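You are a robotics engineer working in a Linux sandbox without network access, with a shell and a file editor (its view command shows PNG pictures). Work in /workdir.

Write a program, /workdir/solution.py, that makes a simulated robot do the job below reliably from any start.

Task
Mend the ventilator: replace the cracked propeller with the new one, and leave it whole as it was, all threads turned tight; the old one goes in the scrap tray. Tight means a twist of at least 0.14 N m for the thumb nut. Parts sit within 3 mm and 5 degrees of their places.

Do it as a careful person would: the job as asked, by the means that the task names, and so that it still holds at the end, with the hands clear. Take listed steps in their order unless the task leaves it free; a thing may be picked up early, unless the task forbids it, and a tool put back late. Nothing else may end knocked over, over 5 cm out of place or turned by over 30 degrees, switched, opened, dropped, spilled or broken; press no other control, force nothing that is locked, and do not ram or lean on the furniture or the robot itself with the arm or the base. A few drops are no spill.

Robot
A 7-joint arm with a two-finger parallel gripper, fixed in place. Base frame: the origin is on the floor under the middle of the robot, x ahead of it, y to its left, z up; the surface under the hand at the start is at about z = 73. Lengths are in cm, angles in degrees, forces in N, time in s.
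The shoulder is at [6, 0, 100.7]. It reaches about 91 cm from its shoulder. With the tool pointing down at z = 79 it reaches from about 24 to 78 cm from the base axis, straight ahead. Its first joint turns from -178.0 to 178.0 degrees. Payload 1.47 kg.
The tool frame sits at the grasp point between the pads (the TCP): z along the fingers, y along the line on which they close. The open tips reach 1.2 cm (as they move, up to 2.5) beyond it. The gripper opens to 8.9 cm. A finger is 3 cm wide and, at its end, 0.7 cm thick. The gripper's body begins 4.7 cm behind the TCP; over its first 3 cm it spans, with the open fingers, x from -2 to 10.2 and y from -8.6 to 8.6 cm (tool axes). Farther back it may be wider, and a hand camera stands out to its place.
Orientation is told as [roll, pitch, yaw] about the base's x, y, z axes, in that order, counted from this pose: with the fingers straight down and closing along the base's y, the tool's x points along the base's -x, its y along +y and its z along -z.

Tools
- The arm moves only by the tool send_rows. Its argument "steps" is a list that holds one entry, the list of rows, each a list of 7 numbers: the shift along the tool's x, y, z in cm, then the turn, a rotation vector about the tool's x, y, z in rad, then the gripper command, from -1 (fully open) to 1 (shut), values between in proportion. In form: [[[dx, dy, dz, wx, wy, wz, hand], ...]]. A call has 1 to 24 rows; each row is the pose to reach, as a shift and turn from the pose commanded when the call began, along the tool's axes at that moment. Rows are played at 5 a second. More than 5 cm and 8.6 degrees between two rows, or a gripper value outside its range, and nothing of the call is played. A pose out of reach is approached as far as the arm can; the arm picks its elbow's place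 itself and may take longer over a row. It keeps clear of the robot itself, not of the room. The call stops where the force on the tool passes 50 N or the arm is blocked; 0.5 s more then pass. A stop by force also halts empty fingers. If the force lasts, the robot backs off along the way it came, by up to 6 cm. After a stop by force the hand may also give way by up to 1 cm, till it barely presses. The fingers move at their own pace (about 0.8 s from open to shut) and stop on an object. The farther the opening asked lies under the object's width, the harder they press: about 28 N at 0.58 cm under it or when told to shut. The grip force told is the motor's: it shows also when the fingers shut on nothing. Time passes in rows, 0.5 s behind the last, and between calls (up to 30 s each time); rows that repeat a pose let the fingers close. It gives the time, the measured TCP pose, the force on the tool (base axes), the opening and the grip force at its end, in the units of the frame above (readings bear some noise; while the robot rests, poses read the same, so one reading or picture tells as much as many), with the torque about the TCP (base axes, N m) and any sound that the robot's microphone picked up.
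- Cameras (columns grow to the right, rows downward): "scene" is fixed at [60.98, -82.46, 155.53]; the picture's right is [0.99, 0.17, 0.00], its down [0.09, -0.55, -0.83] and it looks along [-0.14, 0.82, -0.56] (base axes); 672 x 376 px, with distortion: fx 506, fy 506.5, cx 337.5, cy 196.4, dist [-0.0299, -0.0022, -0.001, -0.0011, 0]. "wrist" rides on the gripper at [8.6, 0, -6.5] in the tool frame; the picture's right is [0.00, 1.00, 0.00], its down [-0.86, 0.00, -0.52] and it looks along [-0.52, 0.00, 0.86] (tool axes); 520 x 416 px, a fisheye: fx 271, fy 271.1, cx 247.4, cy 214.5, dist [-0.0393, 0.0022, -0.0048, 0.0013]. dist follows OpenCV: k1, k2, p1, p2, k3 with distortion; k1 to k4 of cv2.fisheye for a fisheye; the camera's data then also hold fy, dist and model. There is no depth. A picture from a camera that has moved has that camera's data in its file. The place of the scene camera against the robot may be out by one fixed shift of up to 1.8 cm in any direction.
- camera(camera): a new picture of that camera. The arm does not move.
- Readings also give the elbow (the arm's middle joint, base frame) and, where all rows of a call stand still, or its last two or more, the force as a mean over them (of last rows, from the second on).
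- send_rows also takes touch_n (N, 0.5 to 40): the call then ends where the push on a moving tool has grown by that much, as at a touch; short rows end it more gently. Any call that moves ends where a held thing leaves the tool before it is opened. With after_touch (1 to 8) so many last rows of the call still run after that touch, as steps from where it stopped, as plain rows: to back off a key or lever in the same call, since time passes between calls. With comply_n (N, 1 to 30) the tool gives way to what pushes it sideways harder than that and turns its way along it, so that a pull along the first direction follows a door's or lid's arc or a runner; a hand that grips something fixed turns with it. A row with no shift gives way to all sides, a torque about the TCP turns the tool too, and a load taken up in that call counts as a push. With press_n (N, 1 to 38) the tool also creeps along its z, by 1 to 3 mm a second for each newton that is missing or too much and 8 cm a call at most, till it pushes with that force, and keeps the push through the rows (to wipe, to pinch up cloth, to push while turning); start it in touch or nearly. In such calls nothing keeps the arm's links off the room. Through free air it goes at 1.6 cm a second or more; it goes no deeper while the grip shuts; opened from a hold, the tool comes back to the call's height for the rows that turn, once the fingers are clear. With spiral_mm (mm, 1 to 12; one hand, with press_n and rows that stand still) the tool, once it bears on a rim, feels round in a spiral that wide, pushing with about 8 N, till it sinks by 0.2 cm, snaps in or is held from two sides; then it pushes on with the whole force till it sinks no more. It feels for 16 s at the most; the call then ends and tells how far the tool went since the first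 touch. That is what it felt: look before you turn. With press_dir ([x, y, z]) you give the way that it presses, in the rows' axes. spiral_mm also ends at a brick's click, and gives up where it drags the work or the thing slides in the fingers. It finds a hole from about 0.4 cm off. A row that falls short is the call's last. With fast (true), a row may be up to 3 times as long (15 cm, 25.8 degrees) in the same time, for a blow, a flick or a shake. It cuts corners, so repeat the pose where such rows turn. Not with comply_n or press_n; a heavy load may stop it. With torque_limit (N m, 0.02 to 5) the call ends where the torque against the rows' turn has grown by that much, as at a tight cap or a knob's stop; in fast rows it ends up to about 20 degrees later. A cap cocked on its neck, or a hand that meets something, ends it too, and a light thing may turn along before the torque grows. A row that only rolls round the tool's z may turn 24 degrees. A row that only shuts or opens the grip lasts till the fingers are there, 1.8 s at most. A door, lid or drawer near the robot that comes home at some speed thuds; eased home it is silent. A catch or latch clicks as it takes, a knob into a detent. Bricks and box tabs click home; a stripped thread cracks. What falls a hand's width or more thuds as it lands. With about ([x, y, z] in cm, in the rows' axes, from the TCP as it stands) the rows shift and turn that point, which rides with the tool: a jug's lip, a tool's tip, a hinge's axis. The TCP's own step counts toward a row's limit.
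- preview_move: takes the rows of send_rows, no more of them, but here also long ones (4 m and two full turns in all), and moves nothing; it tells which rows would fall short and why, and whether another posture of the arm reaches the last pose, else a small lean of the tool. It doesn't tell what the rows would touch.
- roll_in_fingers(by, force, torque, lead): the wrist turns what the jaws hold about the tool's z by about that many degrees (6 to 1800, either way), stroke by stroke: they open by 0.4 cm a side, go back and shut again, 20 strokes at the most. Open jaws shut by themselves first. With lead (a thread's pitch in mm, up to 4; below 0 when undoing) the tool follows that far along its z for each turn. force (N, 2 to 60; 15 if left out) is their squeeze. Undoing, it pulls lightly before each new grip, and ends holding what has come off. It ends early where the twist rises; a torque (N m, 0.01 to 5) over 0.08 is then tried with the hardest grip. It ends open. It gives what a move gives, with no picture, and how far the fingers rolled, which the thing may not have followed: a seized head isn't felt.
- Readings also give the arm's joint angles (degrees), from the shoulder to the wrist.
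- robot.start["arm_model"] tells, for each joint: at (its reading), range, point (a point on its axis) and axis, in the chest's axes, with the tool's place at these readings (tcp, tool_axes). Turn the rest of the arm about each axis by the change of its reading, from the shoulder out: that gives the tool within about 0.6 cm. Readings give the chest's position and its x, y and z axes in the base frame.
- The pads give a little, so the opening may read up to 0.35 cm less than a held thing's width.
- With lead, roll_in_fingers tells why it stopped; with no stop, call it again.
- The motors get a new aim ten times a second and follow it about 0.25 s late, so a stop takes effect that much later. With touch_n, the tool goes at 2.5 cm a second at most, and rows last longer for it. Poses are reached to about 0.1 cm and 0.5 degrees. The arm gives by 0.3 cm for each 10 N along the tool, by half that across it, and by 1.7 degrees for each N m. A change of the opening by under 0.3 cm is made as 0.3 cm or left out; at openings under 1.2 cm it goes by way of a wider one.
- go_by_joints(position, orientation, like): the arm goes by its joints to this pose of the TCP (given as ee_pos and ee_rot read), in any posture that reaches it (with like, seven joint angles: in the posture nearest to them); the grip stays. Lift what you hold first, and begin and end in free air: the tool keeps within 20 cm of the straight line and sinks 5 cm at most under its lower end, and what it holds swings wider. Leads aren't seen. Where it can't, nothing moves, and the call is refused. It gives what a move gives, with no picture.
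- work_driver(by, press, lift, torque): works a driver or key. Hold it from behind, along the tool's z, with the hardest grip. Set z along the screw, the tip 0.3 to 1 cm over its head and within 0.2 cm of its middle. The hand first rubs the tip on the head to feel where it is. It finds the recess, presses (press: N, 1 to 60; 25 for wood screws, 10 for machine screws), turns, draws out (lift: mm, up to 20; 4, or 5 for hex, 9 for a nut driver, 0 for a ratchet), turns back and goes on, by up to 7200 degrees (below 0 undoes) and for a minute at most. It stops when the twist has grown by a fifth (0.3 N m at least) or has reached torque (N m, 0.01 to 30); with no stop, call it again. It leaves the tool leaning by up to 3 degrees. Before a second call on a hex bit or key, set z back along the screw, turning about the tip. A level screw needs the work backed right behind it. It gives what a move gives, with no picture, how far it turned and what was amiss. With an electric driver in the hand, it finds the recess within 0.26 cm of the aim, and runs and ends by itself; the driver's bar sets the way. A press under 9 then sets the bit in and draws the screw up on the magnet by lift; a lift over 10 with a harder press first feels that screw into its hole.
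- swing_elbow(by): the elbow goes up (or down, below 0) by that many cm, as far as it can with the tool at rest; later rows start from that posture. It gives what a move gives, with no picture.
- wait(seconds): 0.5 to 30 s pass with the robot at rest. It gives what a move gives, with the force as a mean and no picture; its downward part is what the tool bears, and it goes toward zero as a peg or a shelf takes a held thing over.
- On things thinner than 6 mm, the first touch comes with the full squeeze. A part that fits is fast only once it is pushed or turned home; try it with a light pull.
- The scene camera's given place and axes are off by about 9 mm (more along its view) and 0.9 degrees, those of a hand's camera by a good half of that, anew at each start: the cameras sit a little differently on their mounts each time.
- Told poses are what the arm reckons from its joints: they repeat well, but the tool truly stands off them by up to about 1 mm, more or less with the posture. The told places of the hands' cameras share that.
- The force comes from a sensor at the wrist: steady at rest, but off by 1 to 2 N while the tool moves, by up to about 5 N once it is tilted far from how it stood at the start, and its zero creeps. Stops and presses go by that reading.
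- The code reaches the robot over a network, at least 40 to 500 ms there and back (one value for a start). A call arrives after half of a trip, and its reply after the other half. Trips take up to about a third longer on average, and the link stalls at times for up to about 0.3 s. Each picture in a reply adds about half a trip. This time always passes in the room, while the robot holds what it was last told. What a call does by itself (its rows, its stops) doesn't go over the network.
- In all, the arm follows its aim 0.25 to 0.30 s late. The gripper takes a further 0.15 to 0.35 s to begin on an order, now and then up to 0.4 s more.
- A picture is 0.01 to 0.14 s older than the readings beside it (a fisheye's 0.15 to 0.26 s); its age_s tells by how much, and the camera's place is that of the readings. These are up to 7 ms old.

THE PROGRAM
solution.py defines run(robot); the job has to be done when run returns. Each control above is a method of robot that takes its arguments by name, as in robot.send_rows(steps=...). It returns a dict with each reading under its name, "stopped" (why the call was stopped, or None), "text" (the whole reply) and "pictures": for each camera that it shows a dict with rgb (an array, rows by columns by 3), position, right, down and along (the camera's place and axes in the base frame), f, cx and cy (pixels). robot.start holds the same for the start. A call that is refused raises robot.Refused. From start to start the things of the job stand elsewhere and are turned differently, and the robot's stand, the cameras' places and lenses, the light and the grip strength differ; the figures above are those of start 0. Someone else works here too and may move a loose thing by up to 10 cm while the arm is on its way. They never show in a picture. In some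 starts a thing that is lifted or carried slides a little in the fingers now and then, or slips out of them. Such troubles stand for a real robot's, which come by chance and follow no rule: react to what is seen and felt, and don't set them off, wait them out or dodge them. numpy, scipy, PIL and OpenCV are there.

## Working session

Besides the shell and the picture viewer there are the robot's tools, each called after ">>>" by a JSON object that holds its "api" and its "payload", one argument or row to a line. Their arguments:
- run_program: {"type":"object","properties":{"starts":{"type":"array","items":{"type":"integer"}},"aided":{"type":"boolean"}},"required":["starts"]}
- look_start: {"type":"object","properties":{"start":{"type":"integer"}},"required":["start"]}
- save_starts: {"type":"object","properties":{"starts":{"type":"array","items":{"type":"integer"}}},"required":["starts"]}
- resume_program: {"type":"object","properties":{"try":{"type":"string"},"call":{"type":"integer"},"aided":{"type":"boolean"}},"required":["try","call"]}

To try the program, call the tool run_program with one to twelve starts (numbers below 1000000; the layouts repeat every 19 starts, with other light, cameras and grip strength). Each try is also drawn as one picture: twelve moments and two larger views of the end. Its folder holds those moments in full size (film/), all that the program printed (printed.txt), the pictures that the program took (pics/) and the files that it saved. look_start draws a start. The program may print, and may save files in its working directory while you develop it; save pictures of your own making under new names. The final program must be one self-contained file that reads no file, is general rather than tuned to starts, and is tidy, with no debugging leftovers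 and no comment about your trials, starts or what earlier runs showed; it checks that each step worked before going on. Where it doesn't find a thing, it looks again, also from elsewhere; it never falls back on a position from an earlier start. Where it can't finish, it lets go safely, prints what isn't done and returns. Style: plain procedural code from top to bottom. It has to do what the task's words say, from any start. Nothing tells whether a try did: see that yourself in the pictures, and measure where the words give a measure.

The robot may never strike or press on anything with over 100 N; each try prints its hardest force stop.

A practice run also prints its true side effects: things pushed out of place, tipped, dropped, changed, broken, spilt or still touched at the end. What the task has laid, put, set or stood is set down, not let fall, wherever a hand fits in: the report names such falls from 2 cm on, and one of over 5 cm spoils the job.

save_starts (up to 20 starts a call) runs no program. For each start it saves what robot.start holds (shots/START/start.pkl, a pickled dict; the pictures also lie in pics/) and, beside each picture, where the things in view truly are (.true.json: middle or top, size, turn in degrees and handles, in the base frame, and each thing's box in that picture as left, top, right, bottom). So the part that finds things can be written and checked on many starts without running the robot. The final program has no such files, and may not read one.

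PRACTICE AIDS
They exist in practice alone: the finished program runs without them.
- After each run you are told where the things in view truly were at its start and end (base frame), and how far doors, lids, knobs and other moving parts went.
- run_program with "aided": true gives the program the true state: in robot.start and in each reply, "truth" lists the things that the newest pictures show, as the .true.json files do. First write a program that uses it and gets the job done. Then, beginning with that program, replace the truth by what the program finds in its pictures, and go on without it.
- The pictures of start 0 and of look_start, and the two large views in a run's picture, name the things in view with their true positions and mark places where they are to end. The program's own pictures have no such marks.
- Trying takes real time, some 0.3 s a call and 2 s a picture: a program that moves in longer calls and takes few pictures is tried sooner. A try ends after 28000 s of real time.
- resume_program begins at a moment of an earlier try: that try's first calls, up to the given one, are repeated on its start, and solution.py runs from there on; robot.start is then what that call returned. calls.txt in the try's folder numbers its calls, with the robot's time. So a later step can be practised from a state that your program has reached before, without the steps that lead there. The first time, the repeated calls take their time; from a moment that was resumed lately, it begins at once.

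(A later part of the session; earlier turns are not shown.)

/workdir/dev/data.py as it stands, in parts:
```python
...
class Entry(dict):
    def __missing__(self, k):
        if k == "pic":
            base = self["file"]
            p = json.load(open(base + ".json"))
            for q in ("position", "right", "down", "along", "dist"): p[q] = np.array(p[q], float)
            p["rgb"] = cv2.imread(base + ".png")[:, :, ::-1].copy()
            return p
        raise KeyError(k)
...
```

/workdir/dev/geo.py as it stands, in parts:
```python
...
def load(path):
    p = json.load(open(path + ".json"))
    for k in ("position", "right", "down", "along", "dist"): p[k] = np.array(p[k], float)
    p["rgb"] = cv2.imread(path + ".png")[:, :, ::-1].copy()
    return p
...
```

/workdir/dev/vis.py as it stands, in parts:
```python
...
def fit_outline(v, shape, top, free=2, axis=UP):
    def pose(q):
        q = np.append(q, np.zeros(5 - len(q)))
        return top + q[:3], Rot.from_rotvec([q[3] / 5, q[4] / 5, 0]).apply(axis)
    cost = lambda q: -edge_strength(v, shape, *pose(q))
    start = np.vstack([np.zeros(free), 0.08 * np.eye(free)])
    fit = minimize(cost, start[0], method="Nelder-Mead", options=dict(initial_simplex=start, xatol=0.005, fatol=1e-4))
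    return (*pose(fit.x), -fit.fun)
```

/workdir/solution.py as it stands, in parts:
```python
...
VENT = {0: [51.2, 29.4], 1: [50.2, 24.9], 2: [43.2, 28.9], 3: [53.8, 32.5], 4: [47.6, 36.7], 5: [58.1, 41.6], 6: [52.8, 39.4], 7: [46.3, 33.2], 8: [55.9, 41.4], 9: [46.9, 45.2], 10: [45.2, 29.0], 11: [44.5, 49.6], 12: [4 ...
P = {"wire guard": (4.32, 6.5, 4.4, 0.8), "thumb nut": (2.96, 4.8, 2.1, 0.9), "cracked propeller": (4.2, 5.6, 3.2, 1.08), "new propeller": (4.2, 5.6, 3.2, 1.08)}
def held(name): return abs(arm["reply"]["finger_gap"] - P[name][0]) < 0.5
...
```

```bash
cd /workdir; cat > src/1_head.py <<'E'
"""Mend the ventilator: guard off, thumb nut off, cracked propeller into the scrap tray,
new propeller on, thumb nut on and tight, guard snapped back on.

Lengths are in cm and angles in degrees. A part's place is the middle of its top.
"""
import cv2
import numpy as np
from scipy.optimize import least_squares, minimize
from scipy.spatial.transform import Rotation

TABLE = 73.0
TRAVEL = TABLE + 21.0       # height of the TCP at which a held part clears the ventilator
RIM = TABLE + 13.3          # top of the housing
SHAFT_TIP = TABLE + 13.25
HOUSING_RADIUS = 10.8       # with its pivots
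TRAY_FLOOR = TABLE + 0.4
TRAY_SIDE = 18.8
PITCH = 0.125               # of the nut's thread
THREAD_TURNS = 6
TIGHT = 0.22                # N m

# Outlines are arcs about an upright axis: radius, depth under the top, and first and last
# angle counted from the side that faces the camera.
HOUSING = [(8.38, 0.25, 0, 360), (8.41, 5.0, 60, 300)]
GUARD = [(8.33, 3.55, 0, 360), (9.27, 3.42, 0, 360), (2.1, 0.08, 0, 360)]
NUT = [(1.46, 0.56, 70, 290)]
NUT_HELD = [(1.35, 0.29, 110, 250), (1.31, 2.26, -55, 55)]
HUB = [(2.12, 0.06, 0, 360), (0.42, 0.05, 0, 360)]
HUB_HELD = HUB + [(2.09, 3.3, -30, 30)]

# width: between the pads; grip: how far the TCP stands over the top; seat: top when fitted.
PROPELLER = dict(width=4.1, opening=5.6, height=3.2, radius=7.7, grip=1.1, seat=TABLE + 12.0,
                 outline=HUB, held_outline=HUB_HELD)
PARTS = {
    "guard": dict(width=4.32, opening=6.5, height=4.42, radius=9.3, grip=0.8, seat=TABLE + 16.72,
                  outline=GUARD, held_outline=GUARD),
    "nut": dict(width=2.96, opening=4.8, height=2.1, radius=1.5, grip=0.85, seat=TABLE + 14.1,
                outline=NUT, held_outline=NUT_HELD),
    "cracked propeller": PROPELLER,
    "new propeller": PROPELLER,
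}

UP = np.array([0.0, 0.0, 1.0])
POINTING_DOWN = np.diag([-1.0, 1.0, -1.0])

arm = {}        # the robot, its last reading and what it holds
eye = {}        # the hand camera's mounting error and white balance
where = {}      # the last seen place of each thing
heading = {}    # how each part is turned about the vertical
table_map = {}  # the bare part of the table


class Trouble(Exception):
    """The job cannot go on."""


class Slipped(Exception):
    """The held part has left the fingers."""


# ---------------------------------------------------------------- geometry

def unit(angle):
    return np.array([np.cos(np.radians(angle)), np.sin(np.radians(angle))])


def distance(a, b):
    """Level distance."""
    return np.linalg.norm(np.asarray(a)[..., :2] - np.asarray(b)[..., :2], axis=-1)


def at(place, z):
    return np.array([place[0], place[1], z], float)


def wrapped(angle, period=360):
    return (angle + period / 2) % period - period / 2


def bearing(place):
    x, y = np.asarray(place)[:2] - arm["shoulder"][:2]
    return np.degrees(np.arctan2(y, x))


def polar(angle, radius, z):
    return at(arm["shoulder"][:2] + radius * unit(angle), z)


def reach(z):
    """How far from the shoulder's axis the TCP gets at this height, pointing down."""
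    return 7.0 + np.sqrt(64.3 ** 2 - (z + 24.7 - arm["shoulder"][2]) ** 2)


def towards(place, z, short=0.0):
    """The point over a place, or as near to it as the arm reaches."""
    return polar(bearing(place), min(distance(place, arm["shoulder"]), reach(z) - 0.3) - short, z)


def attitude(yaw, lean=0.0):
    """The tool's axes; a lean swings the fingers about their closing line, to the camera's side."""
    return Rotation.from_euler("ZY", [yaw, lean], degrees=True).as_matrix() @ POINTING_DOWN


E
cat > src/2_vision.py <<'E'
# ---------------------------------------------------------------- pictures

def camera_of(picture, mount):
    """A picture's lens and pose, corrected by a shift and a turn of the camera on its mount."""
    axes = np.array([picture["right"], picture["down"], picture["along"]], float)
    view = {key: picture[key] for key in ("f", "fy", "cx", "cy", "dist", "model")}
    view["position"] = np.asarray(picture["position"]) + mount[:3] @ axes
    view["axes"] = Rotation.from_rotvec(mount[3:]).as_matrix() @ axes
    return view


def white_of(picture):
    """The colour of the picture's pale surfaces."""
    colours = picture["rgb"][::3, ::3].reshape(-1, 3).astype(np.float32)
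    light = colours.sum(1)
    return np.median(colours[light >= np.percentile(light, 60)], 0) + 1


def view_of(picture, mount, white):
    """The camera with its image, in which pale surfaces are about 1, and the image's slopes."""
    view = camera_of(picture, mount)
    image = picture["rgb"].astype(np.float32) / (white * white_of(picture).mean() / white.mean())
    soft = cv2.GaussianBlur(np.sqrt(image + 0.01), (0, 0), 0.8)
    view.update(picture=picture, image=image,
                slopes=(cv2.Sobel(soft, -1, 1, 0) / 8, cv2.Sobel(soft, -1, 0, 1) / 8))
    return view


def project(view, points):
    x, y, z = np.moveaxis((np.asarray(points, float) - view["position"]) @ view["axes"].T, -1, 0)
    k = view["dist"]
    if view["model"] == "fisheye":
        r = np.hypot(x, y) + 1e-12
        t = np.minimum(np.arctan2(r, z), 1.4)
        scale = t * np.polyval([k[3], k[2], k[1], k[0], 1], t * t) / r
    else:
        z = np.maximum(z, 1e-3)
        scale = np.polyval([k[4], k[1], k[0], 1], np.minimum((x * x + y * y) / (z * z), 2)) / z
    return np.stack([x * scale * view["f"] + view["cx"], y * scale * view["fy"] + view["cy"]], -1)


def sample(image, pixels):
    pixels = pixels.astype(np.float32)
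    return cv2.remap(image, pixels[..., 0], pixels[..., 1], cv2.INTER_LINEAR)


def grid(centre, half, cell):
    steps = np.arange(-round(half / cell), round(half / cell) + 1) * cell
    return np.stack(np.meshgrid(centre[0] + steps, centre[1] + steps), -1)


def from_above(view, cells, z, image=None):
    """The image redrawn on a level grid at height z."""
    points = np.dstack([cells, np.full(cells.shape[:2], z)])
    return sample(view["image"] if image is None else image, project(view, points))


def band(outer, cell, inner=-1.0):
    """An averaging kernel: a disc, or a ring."""
    radius = np.linalg.norm(grid([0, 0], outer + cell, cell), axis=2)
    kernel = ((radius <= outer) & (radius > inner)).astype(np.float32)
    return kernel / kernel.sum()


def filtered(image, kernel):
    return cv2.filter2D(image.astype(np.float32), -1, kernel, borderType=cv2.BORDER_CONSTANT)


def peak(score):
    return np.unravel_index(score.argmax(), score.shape)


def is_blue(image):
    return image[..., 2] - image[..., 0] > 0.16 * (image[..., 2] + image[..., 0]) + 0.02


def is_red(image):
    return (image[..., 0] - image[..., 1] > 0.25 * (image[..., 0] + image[..., 1]) + 0.03) & (image[..., 0] > 0.1)


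def ring_scores(view, outline, guess, half, cell):
    """For a grid of places, how well edges follow the outline's circles there (up to 1)."""
    cells = grid(guess, half, cell)
    size, total = len(cells), 0.0
    for radius, depth, _, _ in outline:
        pad = int(radius / cell) + 2
        top = from_above(view, grid(guess, (size // 2 + pad) * cell, cell), guess[2] - depth)
        top = cv2.GaussianBlur(np.log(top + 0.05), (0, 0), 0.8)
        gx, gy = cv2.Sobel(top, -1, 1, 0) / 8, cv2.Sobel(top, -1, 0, 1) / 8
        strength = (gx * gx + gy * gy).sum(2) + 0.03 ** 2
        straight, diagonal = (gx * gx - gy * gy).sum(2) / strength, 2 * (gx * gy).sum(2) / strength
        for angle in range(0, 360, 5):
            column, row = pad + np.round(radius * unit(angle) / cell).astype(int)
            window = np.s_[row:row + size, column:column + size]
            total = total + straight[window] * unit(2 * angle)[0] + diagonal[window] * unit(2 * angle)[1]
    return cells, total / (72 * len(outline)) * (distance(cells, guess) <= half)


def edge_support(view, outline, tops, axes):
    """For each pose of an outline, how strongly the image's edges run along it."""
    sight = view["position"] - tops
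    near = sight - axes * (sight * axes).sum(1, keepdims=True)
    near /= np.linalg.norm(near, axis=1, keepdims=True)
    side, total = np.cross(axes, near), 0.0
    for radius, depth, first, last in outline:
        cos, sin = unit(np.linspace(first, last, 60))[..., None]
        pixels = project(view, (tops - depth * axes)[:, None] + radius * (cos * near[:, None] + sin * side[:, None]))
        way = np.gradient(pixels, axis=1)
        way /= np.linalg.norm(way, axis=2, keepdims=True) + 1e-9
        gx, gy = (sample(slope, pixels) for slope in view["slopes"])
        across = np.linalg.norm(gx * way[..., 1:] - gy * way[..., :1], axis=2)
        along = np.linalg.norm(gx * way[..., :1] + gy * way[..., 1:], axis=2)
        total = total + (np.sqrt(across + 0.002) - np.sqrt(along + 0.002)).mean(1)
    return total / len(outline)


def climb(score, start):
    """The nearest maximum of a score."""
    simplex = start + np.vstack([np.zeros(len(start)), 0.08 * np.eye(len(start))])
    options = dict(initial_simplex=simplex, xatol=0.005, fatol=1e-4)
    return minimize(lambda q: -score(q), start, method="Nelder-Mead", options=options).x


def find_round(view, outline, guess, half, least, cell=0.15, allowed=None):
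    """The place of an upright round thing whose top is at the guess's height, or None."""
    cells, score = ring_scores(view, outline, guess, half, cell)
    if allowed is not None:
        score *= allowed(cells)
    if score.max() < least:
        return None
    fit = climb(lambda q: edge_support(view, outline, at(q, guess[2])[None], UP[None])[0], cells[peak(score)])
    return at(fit, guess[2])


def blade_wave(mask, cell):
    """For each cell, the four-fold pattern of a mask round it; its phase is the blades' heading."""
    ring = band(6.8, cell, 3.8)
    x, y = np.moveaxis(grid([0, 0], 6.8 + cell, cell), -1, 0)
    wave = ring * np.exp(4j * np.arctan2(y, x))
    return filtered(mask, wave.real) + 1j * filtered(mask, wave.imag)


def find_blue_blades(view, guess, half):
    """The rough place of the new propeller and its blades' heading, or None."""
    cell = 0.25
    cells = grid(guess, half + 10, cell)
    blue = is_blue(from_above(view, cells, guess[2] - 1.5))
    wave = blade_wave(blue, cell)
    filled = np.minimum(filtered(blue, band(2.6, cell)), 1.5 * filtered(blue, band(7.0, cell, 2.6)))
    score = (filled + np.abs(wave) - 3 * filtered(blue, band(10, cell, 8.5))) * (distance(cells, guess) <= half)
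    if score.max() < 0.75:
        return None
    return at(cells[peak(score)], guess[2]), np.degrees(np.angle(wave[peak(score)])) / 4


def tan_blades_heading(view, hub):
    cell = 0.25
    top = from_above(view, grid(hub, 8, cell), hub[2] - 1.5)
    wave = blade_wave((top[..., 0] - top[..., 2]) / (top[..., 0] + top[..., 2] + 0.02), cell)
    return np.degrees(np.angle(wave[len(wave) // 2, len(wave) // 2])) / 4


def find_bore(view, guess):
    """The middle of the dark hole in a propeller's hub, or None."""
    cell = 0.05
    cells = grid(guess, 3.2, cell)
    light = from_above(view, cells, guess[2])[..., 1:].mean(2)
    around = cv2.erode(cv2.GaussianBlur(light, (0, 0), 2), (band(0.95, cell, 0.7) > 0).astype(np.uint8))
    score = (around - filtered(light, band(0.28, cell))) / (around + 0.05) * (distance(cells, guess) < 2)
    if score.max() < 0.3:
        return None
    middle = cells[peak(score)]
    for _ in range(3):
        cells = grid(middle, 0.7, 0.025)
        light = from_above(view, cells, guess[2])[..., 1:].mean(2)
        radius = distance(cells, middle)
        plane, rim = np.dstack([cells - middle, np.ones_like(radius)]), (radius > 0.55) & (radius < 0.7)
        shade = 1 - light / (plane @ np.linalg.lstsq(plane[rim], light[rim], rcond=None)[0])
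        weight = np.clip((shade / np.percentile(shade[radius < 0.3], 20) - 0.3) / 0.4, 0, 1) * (radius < 0.62)
        if not weight.sum() > 0:
            return None
        middle = (cells * weight[..., None]).sum((0, 1)) / weight.sum()
    return at(middle, guess[2])


def find_tray(view, guess, half, slack=1.0):
    """The middle of the red square tray, or None."""
    cells = grid(guess, half + 14, 0.2)
    red = is_red(from_above(view, cells, TABLE + 2.5)).astype(np.uint8)
    count, labels = cv2.connectedComponents(cv2.morphologyEx(red, cv2.MORPH_OPEN, np.ones((3, 3), np.uint8)))
    if count < 2:
        return None
    largest = 1 + np.bincount(labels.ravel())[1:].argmax()
    middle, sides, _ = cv2.minAreaRect(cells[labels == largest].astype(np.float32))
    return at(middle, TRAY_FLOOR) if np.abs(np.array(sides) - TRAY_SIDE).max() < slack else None


def find_nut(view, guess, half):
    """The black cap of the nut. On the table it counts only where the table was bare before."""
    cell = 0.1

    def allowed(cells):
        light = from_above(view, cells, guess[2] - 0.5).mean(2)
        dark = filtered(light, band(1.2, cell)) < 0.65 * filtered(light, band(2.4, cell, 1.8))
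        return dark & ((guess[2] > RIM) | (room_at(cells) > 0))

    return find_round(view, NUT, guess, half + 2.5, 0.6, cell, allowed)


def find_part(view, name, guess, half):
    """A resting part near the guess and at its height, or None."""
    if name == "guard":
        return find_round(view, GUARD, guess, half, 0.42)
    if name == "nut":
        return find_nut(view, guess, half)
    if name == "cracked propeller":
        return find_round(view, HUB[:1], guess, half, 0.48, 0.08)
    blades = find_blue_blades(view, guess, half)
    if blades is None:
        return None
    heading[name] = blades[1]
    return find_round(view, HUB if guess[2] < TABLE + 5 else HUB[:1], blades[0], 2.0, 0.4, 0.07)


def solve_mount(sights, bore):
    """The camera's mounting error that explains sights of one point, and the worst miss in pixels."""
    def misses(q):
        point = at(q[6:], bore[2])
        seen = [(project(camera_of(picture, q[:6]), point) - pixel) / 0.25 for picture, pixel in sights]
        return np.concatenate(seen + [q[:3] / 0.4, q[3:6] / 0.006])

    fit = least_squares(misses, np.append(np.zeros(6), bore[:2]), x_scale=[1, 1, 1, 0.02, 0.02, 0.02, 1, 1])
    return fit.x[:6], np.abs(fit.fun[:-6]).max() * 0.25


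def held_pose(view, name):
    """How the part sits in the fingers: its top in the tool's axes, and its tilt about the closing line."""
    part = PARTS[name]
    view = dict(view, position=(view["position"] - arm["p"]) @ arm["R"], axes=view["axes"] @ arm["R"])

    def score(poses):
        tilt = np.radians(10 * poses[:, 3])
        axes = -np.column_stack([np.sin(tilt), 0 * tilt, np.cos(tilt)])
        unusual = ((poses - [0, 0, part["grip"], 0]) ** 2).sum(1)
        return edge_support(view, part["held_outline"], poses[:, :3], axes) - 0.01 * unusual

    tilts = [0.0] if name == "nut" else np.linspace(-0.9, 0.9, 13)
    choices = np.meshgrid(np.linspace(-1, 1, 26), [-0.06, 0.06], part["grip"] + np.linspace(-0.8, 0.8, 21), tilts)
    poses = np.stack(choices, -1).reshape(-1, 4)
    free = 3 if name == "nut" else 4
    best = climb(lambda q: score(np.append(q, 0)[None, :4])[0], poses[score(poses).argmax(), :free])
    return best[:3], 10 * np.append(best, 0)[3]


def map_table(views):
    """Chart the plain, pale surface round the new propeller, with each cell's distance from its border."""
    cell = 0.4
    cells = grid(polar(bearing(where["housing"]), 40, TABLE), 64, cell)
    round_propeller = np.abs(distance(cells, where["new propeller"]) - 11) < 2
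    votes = np.zeros(cells.shape[:2])
    for view in views:
        soft = cv2.GaussianBlur(view["image"], (0, 0), 1.2)
        light = np.log(soft.mean(2) + 0.02)
        edge = np.hypot(cv2.Sobel(light, -1, 1, 0), cv2.Sobel(light, -1, 0, 1)) / 8
        plain = (edge < 0.025) & (np.ptp(soft, axis=2) < 0.2 * soft.max(2)) & (soft.mean(2) > 0.3)
        plain = from_above(view, cells, TABLE, cv2.erode(plain.astype(np.float32), np.ones((3, 3)))) > 0.5
        plain = cv2.morphologyEx(plain.astype(np.uint8), cv2.MORPH_OPEN, (band(1.5, cell) > 0).astype(np.uint8))
        labels = cv2.connectedComponents(plain, connectivity=4)[1]
        touching = labels[round_propeller & (plain > 0)]
        if touching.size:
            votes += labels == np.bincount(touching).argmax()
    bare = np.pad(votes >= 2, 1).astype(np.uint8)
    table_map.update(cells=cells, cell=cell, room=cv2.distanceTransform(bare, cv2.DIST_L2, 5)[1:-1, 1:-1] * cell)


def room_at(cells):
    return sample(table_map["room"], (cells - table_map["cells"][0, 0]) / table_map["cell"])


E
cat > src/3_motion.py <<'E'
# ---------------------------------------------------------------- motion

def note(reply):
    """Take in a reading. The last joint tells which full turn the yaw is in."""
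    arm["reply"] = reply
    arm["p"] = np.array(reply["ee_pos"], float)
    arm["R"] = Rotation.from_euler("xyz", reply["ee_rot"], degrees=True).as_matrix() @ POINTING_DOWN
    expected = bearing(arm["p"]) - 180 - reply["joint angles"][6]
    arm["yaw"] = expected + wrapped(np.degrees(np.arctan2(-arm["R"][0, 1], arm["R"][1, 1])) - expected)
    arm["lean"] = np.degrees(np.arcsin(arm["R"][2, 0]))
    if arm["holds"] and not gripping(arm["holds"]):
        raise Slipped
    return reply


def gripping(name):
    return abs(arm["reply"]["finger_gap"] - PARTS[name]["width"]) < 0.45


def send(rows, **options):
    steps = [[[*map(float, row), arm["hand"]] for row in rows]]
    return note(arm["robot"].send_rows(steps=steps, **options))


def stay(rows, **options):
    return send([np.zeros(6)] * rows, **options)


def set_fingers(gap):
    arm["hand"] = float(np.clip(1 - 2 * gap / 8.9, -1, 1))
    if gap > 0:
        arm["holds"] = None
    stay(1)


def move(point, yaw=None, lean=0.0, step=4.0, within=0.4, touch=None):
    """Go straight to a pose. With touch, end at a push of so many newtons and tell whether there was one."""
    yaw = arm["yaw"] if yaw is None else yaw
    options = {"touch_n": touch} if touch else {}
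    arrivals = 0
    for _ in range(8):
        share = min(1, 160 / max(abs(yaw - arm["yaw"]), 1), 22 * step / max(np.linalg.norm(point - arm["p"]), 1e-6))
        shift = share * (point - arm["p"]) @ arm["R"]
        turn = Rotation.from_matrix(arm["R"].T @ attitude(arm["yaw"] + share * (yaw - arm["yaw"]), lean)).as_rotvec()
        count = max(1, int(np.ceil(max(np.linalg.norm(shift) / step, np.degrees(np.linalg.norm(turn)) / 8.2))))
        rows = [np.append(shift, turn) * min(k / count, 1) for k in range(1, count + 2)]
        stopped = send(rows, **options)["stopped"]
        if stopped and touch:
            return True
        if stopped:
            raise Trouble("the arm was stopped: " + stopped)
        arrivals += share == 1
        askew = np.degrees(Rotation.from_matrix(arm["R"].T @ attitude(yaw, lean)).magnitude())
        if arrivals and (touch or arrivals == 3 or np.linalg.norm(point - arm["p"]) < within and askew < 0.5 + 3 * within):
            break
    if np.linalg.norm(point - arm["p"]) > 2:
        raise Trouble("the arm does not get where it has to")
    return False


def rise(lean=0.0):
    """Up to the travel height: straight up as far as the arm reaches, then drawing in."""
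    if arm["p"][2] < TRAVEL - 0.6:
        if distance(arm["p"], towards(arm["p"], TRAVEL)) > 1:
            move(arm["p"] + 3 * UP if arm["lean"] > 5 else towards(arm["p"], arm["p"][2] + 3), lean=arm["lean"], step=1.5)
        move(towards(arm["p"], TRAVEL), lean=lean, step=2.5)


def travel(place, yaw, lean=0.0, z=TRAVEL):
    rise(lean)
    move(towards(place, z), yaw, lean, step=3.0 if arm["holds"] else 4.5)


def look():
    picture = arm["robot"].camera(camera="wrist")["pictures"]["wrist"]
    if "white" not in eye:
        eye["white"] = white_of(picture)
    return view_of(picture, eye["mount"], eye["white"])


def clear_yaw(name, place, wanted, period=5):
    """Of the yaws that differ from the wanted one by whole periods, the nearest that the wrist
    allows and that keeps the hand off the housing and the fingers off the other parts."""
    yaws = wanted + period * np.arange(-720 // period, 720 // period)
    yaws = yaws[np.abs(yaws - bearing(place) + 180) <= 162]

    def clearance(yaw):
        hand = place + np.array([(11, 0, 0), (9, 3, 0), (9, -3, 0), (0, 8.6, 0), (0, -8.6, 0), (-7, 0, 0)]) @ attitude(yaw).T
        fingers = place + np.array([(x, y, 0) for x in (-1.5, 1.5) for y in (-4, 4)]) @ attitude(yaw).T
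        gaps = [distance(fingers, where[other]).min() - PARTS[other]["radius"] for other in PARTS if other != name]
        return min(distance(hand, where["housing"]).min() - HOUSING_RADIUS, 2, *gaps)

    if on_ventilator(place):
        return min(yaws, key=lambda yaw: abs(yaw - bearing(place) + 90))
    return max(yaws, key=lambda yaw: 100 * clearance(yaw) - abs(yaw - bearing(place) + 60))


def on_ventilator(place):
    return distance(place, where["housing"]) < HOUSING_RADIUS


E
cat > src/4_job.py <<'E'
# ---------------------------------------------------------------- finding things

def survey():
    """Find the ventilator, the new propeller and the tray from high up; gives the views taken."""
    scene = arm["robot"].start["pictures"]["scene"]
    scene = view_of(scene, np.zeros(6), white_of(scene))
    ahead = polar(bearing(arm["p"]), 20, TABLE + PROPELLER["height"])
    blades, tray = find_blue_blades(scene, ahead, 80), find_tray(scene, ahead, 70, slack=6)
    hints = [bearing(place) for place in (blades and blades[0], tray) if place is not None]
    visited, views = [], []
    for angle in [hint + np.clip(np.mean(hints) - hint, -10, 10) for hint in hints] + [20, 55, -15, 85]:
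        if any(abs(angle - other) < 15 for other in visited):
            continue
        point = polar(angle, 44, TABLE + 39)
        if not visited:
            unfold(point, angle - 20)
        move(point, angle - 20)
        visited.append(angle)
        views.append(look())
        blades = find_blue_blades(views[-1], at(point, TABLE + PROPELLER["height"]), 48)
        sights = {"new propeller": blades and blades[0], "tray": find_tray(views[-1], point, 45, slack=2),
                  "guard": find_round(views[-1], GUARD, at(point, PARTS["guard"]["seat"]), 40, 0.55, 0.25)}
        where.update({name: place for name, place in sights.items() if place is not None and name not in where})
        if len(where) == len(sights):
            where["housing"] = at(where["guard"], RIM)
            for name in ("nut", "cracked propeller"):
                where[name] = at(where["guard"], PARTS[name]["seat"])
            return views
    raise Trouble("the ventilator, the new propeller and the tray were not all found")


def unfold(point, yaw):
    """Bring the elbow up over the line to the work, where the arm is free to turn either way."""
    move(at(arm["p"], max(arm["p"][2], point[2] - 2)), within=3)
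    try:
        note(arm["robot"].go_by_joints(position=point.tolist(), orientation=[0, 0, float(yaw)],
                                       like=[float(bearing(point)), -5, 0, 95, 0, 90, -160]))
    except arm["robot"].Refused:
        pass


def calibrate():
    """Find how the hand camera sits on its mount, from the new propeller's bore seen from all
    sides; gives the pictures taken."""
    name = "new propeller"
    stations = [(-20, 0, 0), (-20, -10, 0), (-110, -10, 0), (-200, -10, 0), (-290, -10, 0), (-290, 0, 0),
                (-290, 0, 13), (-200, 0, 10), (-110, 0, 13), (-20, 0, 13)]
    for _ in range(3):
        travel(where[name], bearing(where[name]) - 20)
        locate(name)
        sights = []
        for turn, height, short in stations:
            shy = max(0, distance(where[name], arm["shoulder"]) - reach(TRAVEL))
            move(towards(where[name], TRAVEL + height, max(short - shy / 2, 0)), bearing(where[name]) + turn)
            view = look()
            blades = find_blue_blades(view, where[name], 4)
            bore = find_bore(view, blades[0] if blades else where[name])
            if bore is not None:
                sights.append((view["picture"], project(view, bore)))
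        if len(sights) >= len(stations) - 2:
            mount, miss = solve_mount(sights, where[name])
            if miss < 1.5:
                eye["mount"] = mount
                return [picture for picture, _ in sights]
    raise Trouble("the hand camera could not be calibrated")


def search(what, finder):
    """Look for a thing round its last place, then from other sides and from higher up, and end over it."""
    for turn, height in ((None, 0), (-20, 0), (-200, 0), (-20, 10), (-110, 10), (-200, 16), (-20, 18)):
        yaw = arm["yaw"] if turn is None else bearing(where[what]) + turn
        if turn is not None:
            travel(where[what], yaw, z=TRAVEL + height)
        for _ in range(3):
            place = finder(look(), 12 + height)
            if place is None:
                break
            where[what] = place
            if np.linalg.norm(towards(place, TRAVEL) - arm["p"]) < 2:
                return place
            travel(place, yaw)
    raise Trouble(f"the {what} is not to be found")


def locate_housing():
    """The axis of the open housing, seen with an empty hand."""
    place = search("housing", lambda view, half: find_round(view, HOUSING, where["housing"], half, 0.42))
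    for name in PARTS:
        if where[name][2] > TABLE + 8:
            where[name] = at(place, where[name][2])
    return place


def locate(name):
    """The part's place, on the ventilator or on the table."""
    part = PARTS[name]

    def finder(view, half):
        guesses = [(at(where[name], TABLE + part["height"]), half)]
        if on_ventilator(where[name]):
            guesses.insert(0, (at(where["housing"], part["seat"]), half if name == "guard" else 1.5))
        for guess, radius in guesses:
            place = find_part(view, name, guess, radius)
            if place is not None and (guess[2] > TABLE + 8 or not on_ventilator(place)):
                return place
        return None

    return search(name, finder)


def free_spot(name, avoid):
    """The place on the bare table, near the robot and in easy reach, that has the most room for a part."""
    cells, radius = table_map["cells"], PARTS[name]["radius"]
    span = distance(cells, arm["shoulder"])
    margins = [table_map["room"] - max(radius, 4), distance(cells, where["housing"]) - 21,
               distance(cells, where["tray"]) - radius - 12, reach(TRAVEL) + 0.5 - span, span - 32]
    margins += [distance(cells, where[other]) - max(radius, 4) - PARTS[other]["radius"] - 1
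                for other in PARTS if other != name]
    margins += [distance(cells, place) - 8 for place in avoid]
    margin = np.minimum.reduce(margins)
    if margin.max() < -1.5:
        raise Trouble(f"there is no room to put the {name} down")
    return cells[peak(np.minimum(margin, 2.5) - 0.02 * span)]


# ---------------------------------------------------------------- taking and putting down

def approach(name):
    """Bring the open fingers round a part, looking again on the way down in case it is moved.
    A part beyond the upright hand's reach is approached with a lean."""
    part = PARTS[name]
    set_fingers(part["opening"])
    for _ in range(6):
        travel(where[name], grip_yaw(name))
        if name != "guard" and on_ventilator(where[name]):
            locate_housing()
        place = locate(name)
        if on_ventilator(place) and name == "guard":
            where["housing"] = at(place, RIM)
        elif on_ventilator(place):
            place = where[name] = at(where["housing"], place[2])
        z = place[2] + part["grip"]
        beyond = 0 if on_ventilator(place) else distance(place, arm["shoulder"]) - reach(z + 3)
        yaw, lean = (bearing(place) - 180, np.clip(6 + 2 * beyond, 10, 28)) if beyond > 0 else (grip_yaw(name), 0)
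        z += 1.4 * np.sin(np.radians(lean)) * (name != "nut") / 2
        travel(place, yaw)
        for height in (7, 2.8, 0):
            if height == 7 and on_ventilator(place):
                continue
            point = at(place, z + height) if lean or height < 7 else towards(place, z + height)
            if height == 0 and move(point, yaw, lean, step=0.5, touch=3) and arm["p"][2] > z + 0.35:
                break
            if height:
                move(point, yaw, lean, step=3, within=0.1 if height < 7 else 0.4)
            seen = place if on_ventilator(place) else find_part(look(), name, place, 11 if height else 2)
            if seen is None or distance(seen, place) > 0.9:
                where[name] = place if seen is None else seen
                break
            if height == 7:
                place = where[name] = seen
        else:
            return
        move(arm["p"] + 2 * UP, lean=lean, step=1)
    raise Trouble(f"the fingers do not get round the {name}")


def grip_yaw(name):
    """Propellers are taken with a gap between two blades towards the camera."""
    if name in ("guard", "nut") or name not in heading:
        return clear_yaw(name, where[name], 0)
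    return clear_yaw(name, where[name], heading[name] + 45, 90)


def take(name):
    """Take a part off the table or the ventilator and lift it to the travel height."""
    approach(name)
    fitted, lean = on_ventilator(where[name]), arm["lean"] * (arm["lean"] > 5)
    if fitted and name == "nut":
        unscrew()
    set_fingers(0)
    arm.update(holds=name, held_heading=heading.get(name, 0) - arm["yaw"], held_lean=lean)
    note(arm["reply"])
    if fitted and name == "guard":
        pull_guard_off()
    height = 5 if fitted and "propeller" in name else 1.5
    for _ in range(3):
        top = at(arm["p"], where[name][2] + PARTS[name]["grip"] + height)
        if not move(top, lean=lean, step=0.5, touch=6):
            rise(lean)
            return
        stay(4, comply_n=1.5)
    raise Trouble(f"the {name} does not come free")


def pull_guard_off():
    """Pull a little harder at a time till the guard pops off, but do not carry the ventilator with it."""
    start, rest = arm["p"].copy(), arm["reply"]["contact_force"][2]
    for _ in range(20):
        pull = rest - send([[0, 0, -0.15, 0, 0, 0]])["contact_force"][2]
        if arm["p"][2] > start[2] + 0.5:
            if pull < 6:
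                return
            break
    move(start - 0.3 * UP, step=0.2, touch=12)
    raise Trouble("the guard does not come off")


def roll(degrees, torque, height):
    """Turn the nut in the fingers from a level pose on the shaft; gives why it stopped and how far it went."""
    move(at(where["housing"], PARTS["nut"]["seat"] + PARTS["nut"]["grip"] + height), step=0.3, within=0.1)
    lead = 10 * PITCH * np.sign(degrees)
    reply = note(arm["robot"].roll_in_fingers(by=degrees, force=25, lead=float(lead), torque=torque))
    arm["hand"] = 1.0 if gripping("nut") else 1 - 2 * reply["finger_gap"] / 8.9
    return reply["stopped"] or "", abs(reply.get("fingers rolled", 0)) / 360


def unscrew():
    turns = 0.0
    for _ in range(7):
        stopped, turned = roll(-720, 0.45, PITCH * min(turns, THREAD_TURNS))
        turns += turned
        if "come off" in stopped or turns > THREAD_TURNS + 2:
            return


def set_down(spot, floor):
    """Lower the held part till it stands on the floor, and let go. Tells whether it got there."""
    name, lean = arm["holds"], arm["held_lean"]
    part = PARTS[name]
    yaw = bearing(spot) - 180 if lean else clear_yaw(name, at(spot, floor), 0)
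    z = floor + part["height"] + part["grip"]
    travel(spot, yaw, lean)
    move(at(spot, z + 4.5), yaw, lean, step=3)
    for _ in range(3):
        if not move(at(spot, z + 1.2), yaw, lean, step=0.5, touch=2.5):
            break
    for _ in range(3):
        move(at(spot, z - 1.2), yaw, lean, step=0.2, touch=2.5)
        if arm["p"][2] < z + 1.0:
            where[name], heading[name] = at(spot, floor + part["height"]), arm["yaw"] + arm["held_heading"]
            let_go(name)
            return True
    rise(lean)
    return False


def let_go(name):
    set_fingers(PARTS[name]["opening"])
    move(arm["p"] + 2.5 * UP, lean=arm["lean"], step=1)
    rise()


def park():
    """Stand the held part on a free spot of the table."""
    tried = []
    for _ in range(4):
        tried.append(free_spot(arm["holds"], tried))
        if set_down(tried[-1], TABLE):
            return True
    raise Trouble(f"the {arm['holds']} could not be put down")


def handle(name, put):
    """Take a part and put it where it belongs. Begins anew if it slips or had to be stood down on the way."""
    for _ in range(7):
        try:
            take(name)
            if arm["held_lean"] and put is not park:
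                park()
            elif put():
                return
            elif arm["holds"]:
                park()
        except Slipped:
            where[name] = at(arm["p"], where[name][2] if distance(arm["p"], where[name]) < 3 else TABLE)
            print(f"The {name} is not in the fingers; looking for it.")
            let_go(name)
    raise Trouble(f"the {name} could not be put in its place")


# ---------------------------------------------------------------- the steps of the job

def scrap():
    """Lay the held propeller in the tray."""
    travel(where["tray"], clear_yaw(arm["holds"], where["tray"], 0))
    tray = find_tray(look(), where["tray"], 12)
    where["tray"] = where["tray"] if tray is None else tray
    if not set_down(where["tray"], TRAY_FLOOR):
        locate_tray()
        return set_down(where["tray"], TRAY_FLOOR)
    return True


def locate_tray():
    travel(where["tray"], bearing(where["tray"]) - 60)
    search("tray", lambda view, half: find_tray(view, where["tray"], half))


def line_up(yaw, foot):
    """Hold the part upright on the ventilator's axis with its foot at this height. Gives its yaw, its lean
    and the way from its foot to the TCP, or None if it sits too badly in the fingers."""
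    name = arm["holds"]
    part = PARTS[name]
    travel(where["housing"], yaw)
    top, tilt = held_pose(look(), name)
    for _ in range(4):
        if abs(tilt) > 7 or abs(top[0]) > 0.8:
            return None
        lean = -tilt * (abs(tilt) > 1.5)
        offset = part["height"] * UP - attitude(yaw, lean) @ top
        move(at(where["housing"], foot) + offset, yaw, lean, step=1.5, within=0.08)
        before, (top, tilt) = top, held_pose(look(), name)
        if np.linalg.norm(top - before) < 0.15:
            return yaw, lean, offset
    return None


def lower_on(pose, foot, step):
    """Lower the lined-up part till it touches; gives the height of its foot."""
    yaw, lean, offset = pose
    move(at(where["housing"], foot) + offset, yaw, lean, step=step, touch=2.5)
    return arm["p"][2] - offset[2]


def ease_off():
    for _ in range(3):
        if np.linalg.norm(stay(8, press_n=1, comply_n=2)["contact_force"]) < 3:
            break


def fit_propeller():
    name = "new propeller"
    seat = PROPELLER["seat"] - PROPELLER["height"]
    yaw = clear_yaw(name, where["housing"], heading["fitted blades"] - arm["held_heading"], 90)
    for _ in range(3):
        pose = line_up(yaw, SHAFT_TIP + 1.0)
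        if pose is None:
            return False
        foot = lower_on(pose, seat - 0.6, 0.25)
        if foot > SHAFT_TIP - 0.5:
            stay(5, press_n=8, spiral_mm=5)
        for _ in range(4):
            if arm["p"][2] - pose[2][2] < SHAFT_TIP - 0.5:
                stay(10, press_n=6, comply_n=2)
            if arm["p"][2] - pose[2][2] < seat + 0.35:
                ease_off()
                where[name] = at(where["housing"], PROPELLER["seat"])
                let_go(name)
                locate_housing()
                return on_ventilator(locate(name))
        move(at(arm["p"], SHAFT_TIP + 1.0 + pose[2][2]), lean=pose[1], step=0.5)
    return False


def fit_nut():
    part = PARTS["nut"]
    thread_start = part["seat"] - part["height"] + PITCH * THREAD_TURNS
    for _ in range(3):
        pose = line_up(bearing(where["housing"]) - 30, SHAFT_TIP + 1.0)
        if pose is None:
            return False
        if lower_on(pose, thread_start - 0.6, 0.2) > thread_start + 0.3:
            stay(5, press_n=6, spiral_mm=3)
        else:
            stay(5, press_n=4, comply_n=2)
        if abs(arm["p"][2] - pose[2][2] - thread_start) < 0.4:
            ease_off()
            where["nut"] = at(where["housing"], part["seat"])
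            set_fingers(4.4)
            tight = screw_on()
            let_go("nut")
            locate_housing()
            return on_ventilator(locate("nut")) and tight
        move(at(arm["p"], SHAFT_TIP + 1.0 + pose[2][2]), step=0.5)
    return False


def screw_on():
    """Run the nut down its thread and draw it tight. Tells whether it is both down and tight."""
    turns = 0.0
    for _ in range(7):
        stopped, turned = roll(720, 0.25, PITCH * max(THREAD_TURNS - turns, 0))
        turns += turned
        if "twist" in stopped:
            break
    if not THREAD_TURNS - 1 < turns < THREAD_TURNS + 6:
        return False
    yaw = bearing(arm["p"]) + np.clip(arm["yaw"] - bearing(arm["p"]), -300, -40)
    move(at(where["housing"], PARTS["nut"]["seat"] + PARTS["nut"]["grip"]), yaw, step=0.3, within=0.1)
    rest = arm["reply"]["ft_torque"][2]
    set_fingers(0)
    for _ in range(30):
        if send([[0, 0, 0, 0, 0, np.radians(0.5)]] * 2)["ft_torque"][2] - rest >= TIGHT:
            return gripping("nut")
    return False


def fit_guard():
    part = PARTS["guard"]
    seat = part["seat"] - part["height"]
    yaw = clear_yaw("guard", where["housing"], -arm["held_heading"], 180)
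    for _ in range(3):
        pose = line_up(yaw, RIM + 1.0)
        if pose is None:
            return False
        lower_on(pose, seat - 0.8, 0.2)
        snapped = False
        for force in (8, 16, 24, 30, 34, 38, 38):
            snapped = "snap" in stay(8, press_n=force, comply_n=3).get("heard", "")
            if snapped or arm["p"][2] - pose[2][2] > seat + 0.8:
                break
        ease_off()
        if snapped or holds_fast():
            where["guard"] = at(where["housing"], part["seat"])
            let_go("guard")
            return distance(locate("guard"), where["housing"]) < 1
        move(at(arm["p"], RIM + 1.0 + pose[2][2]), lean=pose[1], step=0.5)
    return False


def holds_fast():
    """Try the gripped guard with a light pull."""
    rest, start = arm["reply"]["contact_force"][2], arm["p"][2]
    for _ in range(10):
        if rest - send([[0, 0, -0.08, 0, 0, 0]])["contact_force"][2] > 4:
            ease_off()
            return True
        if arm["p"][2] > start + 0.3:
            break
    return False


def prepare():
    views = survey()
    pictures = calibrate()
    locate("new propeller")
    map_table([view_of(picture, eye["mount"], eye["white"]) for picture in pictures + [view["picture"] for view in views]])


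def remove_guard():
    handle("guard", park)


def remove_nut():
    handle("nut", park)


def scrap_cracked_propeller():
    name = "cracked propeller"
    locate_tray()
    travel(where["housing"], bearing(where["housing"]) - 90)
    locate_housing()
    heading[name] = heading["fitted blades"] = tan_blades_heading(look(), where[name])
    handle(name, scrap)
    travel(where["housing"], bearing(where["housing"]) - 90)
    locate_housing()


def put_new_propeller_on():
    handle("new propeller", fit_propeller)


def put_nut_on():
    handle("nut", fit_nut)


def put_guard_on():
    handle("guard", fit_guard)


def withdraw():
    """Stand down whatever is still held and take the hand clear of everything."""
    try:
        if arm["holds"] and on_ventilator(arm["p"]) and arm["p"][2] < where[arm["holds"]][2] + 2 < TRAVEL > TABLE + 8:
            let_go(arm["holds"])
        if arm["holds"]:
            park()
        rise()
        move(polar(bearing(arm["p"]), 42, TABLE + 36), bearing(arm["p"]) - 90)
    except (Trouble, Slipped, arm["robot"].Refused) as reason:
        print("The hand could not be taken clear:", reason)


def run(robot):
    for state in (arm, eye, where, heading, table_map):
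        state.clear()
    arm.update(robot=robot, hand=-1.0, holds=None,
               shoulder=np.add(robot.start["chest position"], robot.start["arm_model"]["point"][1]))
    eye["mount"] = np.zeros(6)
    note(robot.start)
    steps = [("find the parts", prepare), ("take the guard off", remove_guard), ("take the nut off", remove_nut),
             ("scrap the cracked propeller", scrap_cracked_propeller), ("fit the new propeller", put_new_propeller_on),
             ("screw the nut on tight", put_nut_on), ("snap the guard on", put_guard_on)]
    for number, (_, step) in enumerate(steps):
        try:
            step()
        except (Trouble, robot.Refused) as reason:
            print(f"Stopped: {reason}. Not done:", ", ".join(title for title, _ in steps[number:]))
            break
    else:
        print("The ventilator is mended.")
    withdraw()
E
cat > dev/build.sh <<'E'
cd /workdir; cat src/1_head.py src/2_vision.py src/3_motion.py src/4_job.py > dev/sol.py
cp dev/sol.py solution.py; [ "$1" = hook ] && cat dev/hook.py >> solution.py; python3 -m pyflakes dev/sol.py 2>/dev/null; python3 -c "import ast;ast.parse(open('/workdir/solution.py').read())"; wc -l solution.py
E
sh dev/build.sh hook
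cat > dev/u5.py <<'E'
import sys,time,pickle; sys.path.insert(0,'/workdir/dev')
import sol as S, numpy as np, json, glob
from data import *
np.set_printoptions(precision=2, suppress=True, linewidth=200)
S.arm['shoulder']=np.array([6,0,100.7])
for s in range(19):
    st=pickle.load(open(f'/workdir/shots/{s}/start.pkl','rb')); sc=st['pictures']['scene']; t0=time.time()
    v=S.view_of(sc,np.zeros(6),S.white_of(sc)); ahead=S.polar(S.bearing(st['ee_pos']),20,76.2)
    b,t=S.find_blue_blades(v,ahead,80),S.find_tray(v,ahead,70,slack=6)
    print(s,round(S.bearing(st['ee_pos'])),st['ee_pos'][2],st['joint angles'][6],b and (b[0],round(S.bearing(b[0]))),t,round(time.time()-t0,2), st['chest position'], st['arm_model']['point'][1])
E
python3 dev/u5.py
```

```text
1021 solution.py
0 20 111.7 -140.3 (array([68.77,  1.66, 76.2 ]), 2) [27.51 47.47 73.4 ] 0.24 [-0.0, -0.0, 100.7] [6.0, 0.0, 0.0]
1 42 113.71 -137.9 (array([75.37, 12.88, 76.2 ]), 11) [25.39 41.42 73.4 ] 0.19 [-0.0, 0.01, 100.7] [6.0, 0.0, 0.0]
2 20 106.45 -138.2 (array([68.6 , 10.94, 76.2 ]), 10) [21.33 39.47 73.4 ] 0.19 [-0.0, 0.0, 100.7] [6.0, 0.0, 0.0]
3 17 103.45 -134.2 (array([67.91,  8.  , 76.2 ]), 7) [32.73 44.41 73.4 ] 0.18 [-0.01, 0.0, 100.71] [6.0, 0.0, 0.0]
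4 17 112.81 -134.7 (array([68.12, 16.11, 76.2 ]), 15) [24.52 48.13 73.4 ] 0.18 [0.01, 0.0, 100.69] [6.0, 0.0, 0.0]
5 75 108.74 -104.7 (array([67.8 ,  9.85, 76.2 ]), 9) [29.91 47.76 73.4 ] 0.18 [0.01, 0.0, 100.69] [6.0, 0.0, 0.0]
6 61 108.02 -119.2 (array([68.  , 18.22, 76.2 ]), 16) [33.17 55.17 73.4 ] 0.18 [-0.0, -0.01, 100.7] [6.0, 0.0, 0.0]
7 20 112.7 -140.7 (array([56.53,  5.88, 76.2 ]), 7) [28.15 43.67 73.4 ] 0.18 [0.01, -0.01, 100.7] [6.0, 0.0, 0.0]
8 31 105.93 -144.5 (array([68.62, 15.83, 76.2 ]), 14) [32.54 49.63 73.4 ] 0.18 [-0.0, -0.01, 100.69] [6.0, 0.0, 0.0]
9 65 104.92 -115.1 (array([65.43, 19.39, 76.2 ]), 18) [17.42 53.08 73.4 ] 0.18 [-0.01, 0.0, 100.7] [6.0, 0.0, 0.0]
10 62 113.49 -118.1 (array([64.42, 10.64, 76.2 ]), 10) [24.98 40.36 73.4 ] 0.19 [-0.01, 0.02, 100.7] [6.0, 0.0, 0.0]
11 90 113.73 -90.1 (array([67.53, 28.  , 76.2 ]), 24) [22.67 66.   73.4 ] 0.19 [-0.0, -0.0, 100.71] [6.0, 0.0, 0.0]
12 8 103.48 -146.2 (array([60.81, 11.52, 76.2 ]), 12) [27.68 49.62 73.4 ] 0.22 [-0.01, -0.0, 100.7] [6.0, 0.0, 0.0]
13 36 113.96 -138.3 (array([60.85, 27.87, 76.2 ]), 27) [25.92 65.43 73.4 ] 0.21 [-0.0, 0.02, 100.69] [6.0, 0.0, 0.0]
14 25 113.91 -141.7 (array([69.92,  4.62, 76.2 ]), 4) [32.01 49.75 73.4 ] 0.19 [-0.0, 0.01, 100.69] [6.0, 0.0, 0.0]
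15 7 110.8 -140.4 (array([57.36,  9.13, 76.2 ]), 10) [24.6  42.63 73.4 ] 0.19 [-0.02, -0.01, 100.7] [6.0, 0.0, 0.0]
16 99 113.48 -81.4 (array([53.02, 19.78, 76.2 ]), 23) [23.17 60.53 73.4 ] 0.19 [0.01, 0.01, 100.7] [6.0, 0.0, 0.0]
17 84 110.72 -96.0 (array([75.78, 33.4 , 76.2 ]), 26) [26.23 55.05 73.4 ] 0.18 [0.02, -0.0, 100.71] [6.0, 0.0, 0.0]
18 5 113.51 -148.0 (array([67.16, 25.62, 76.2 ]), 23) [24.42 59.73 73.4 ] 0.2 [-0.01, -0.0, 100.71] [6.0, 0.0, 0.0]
```

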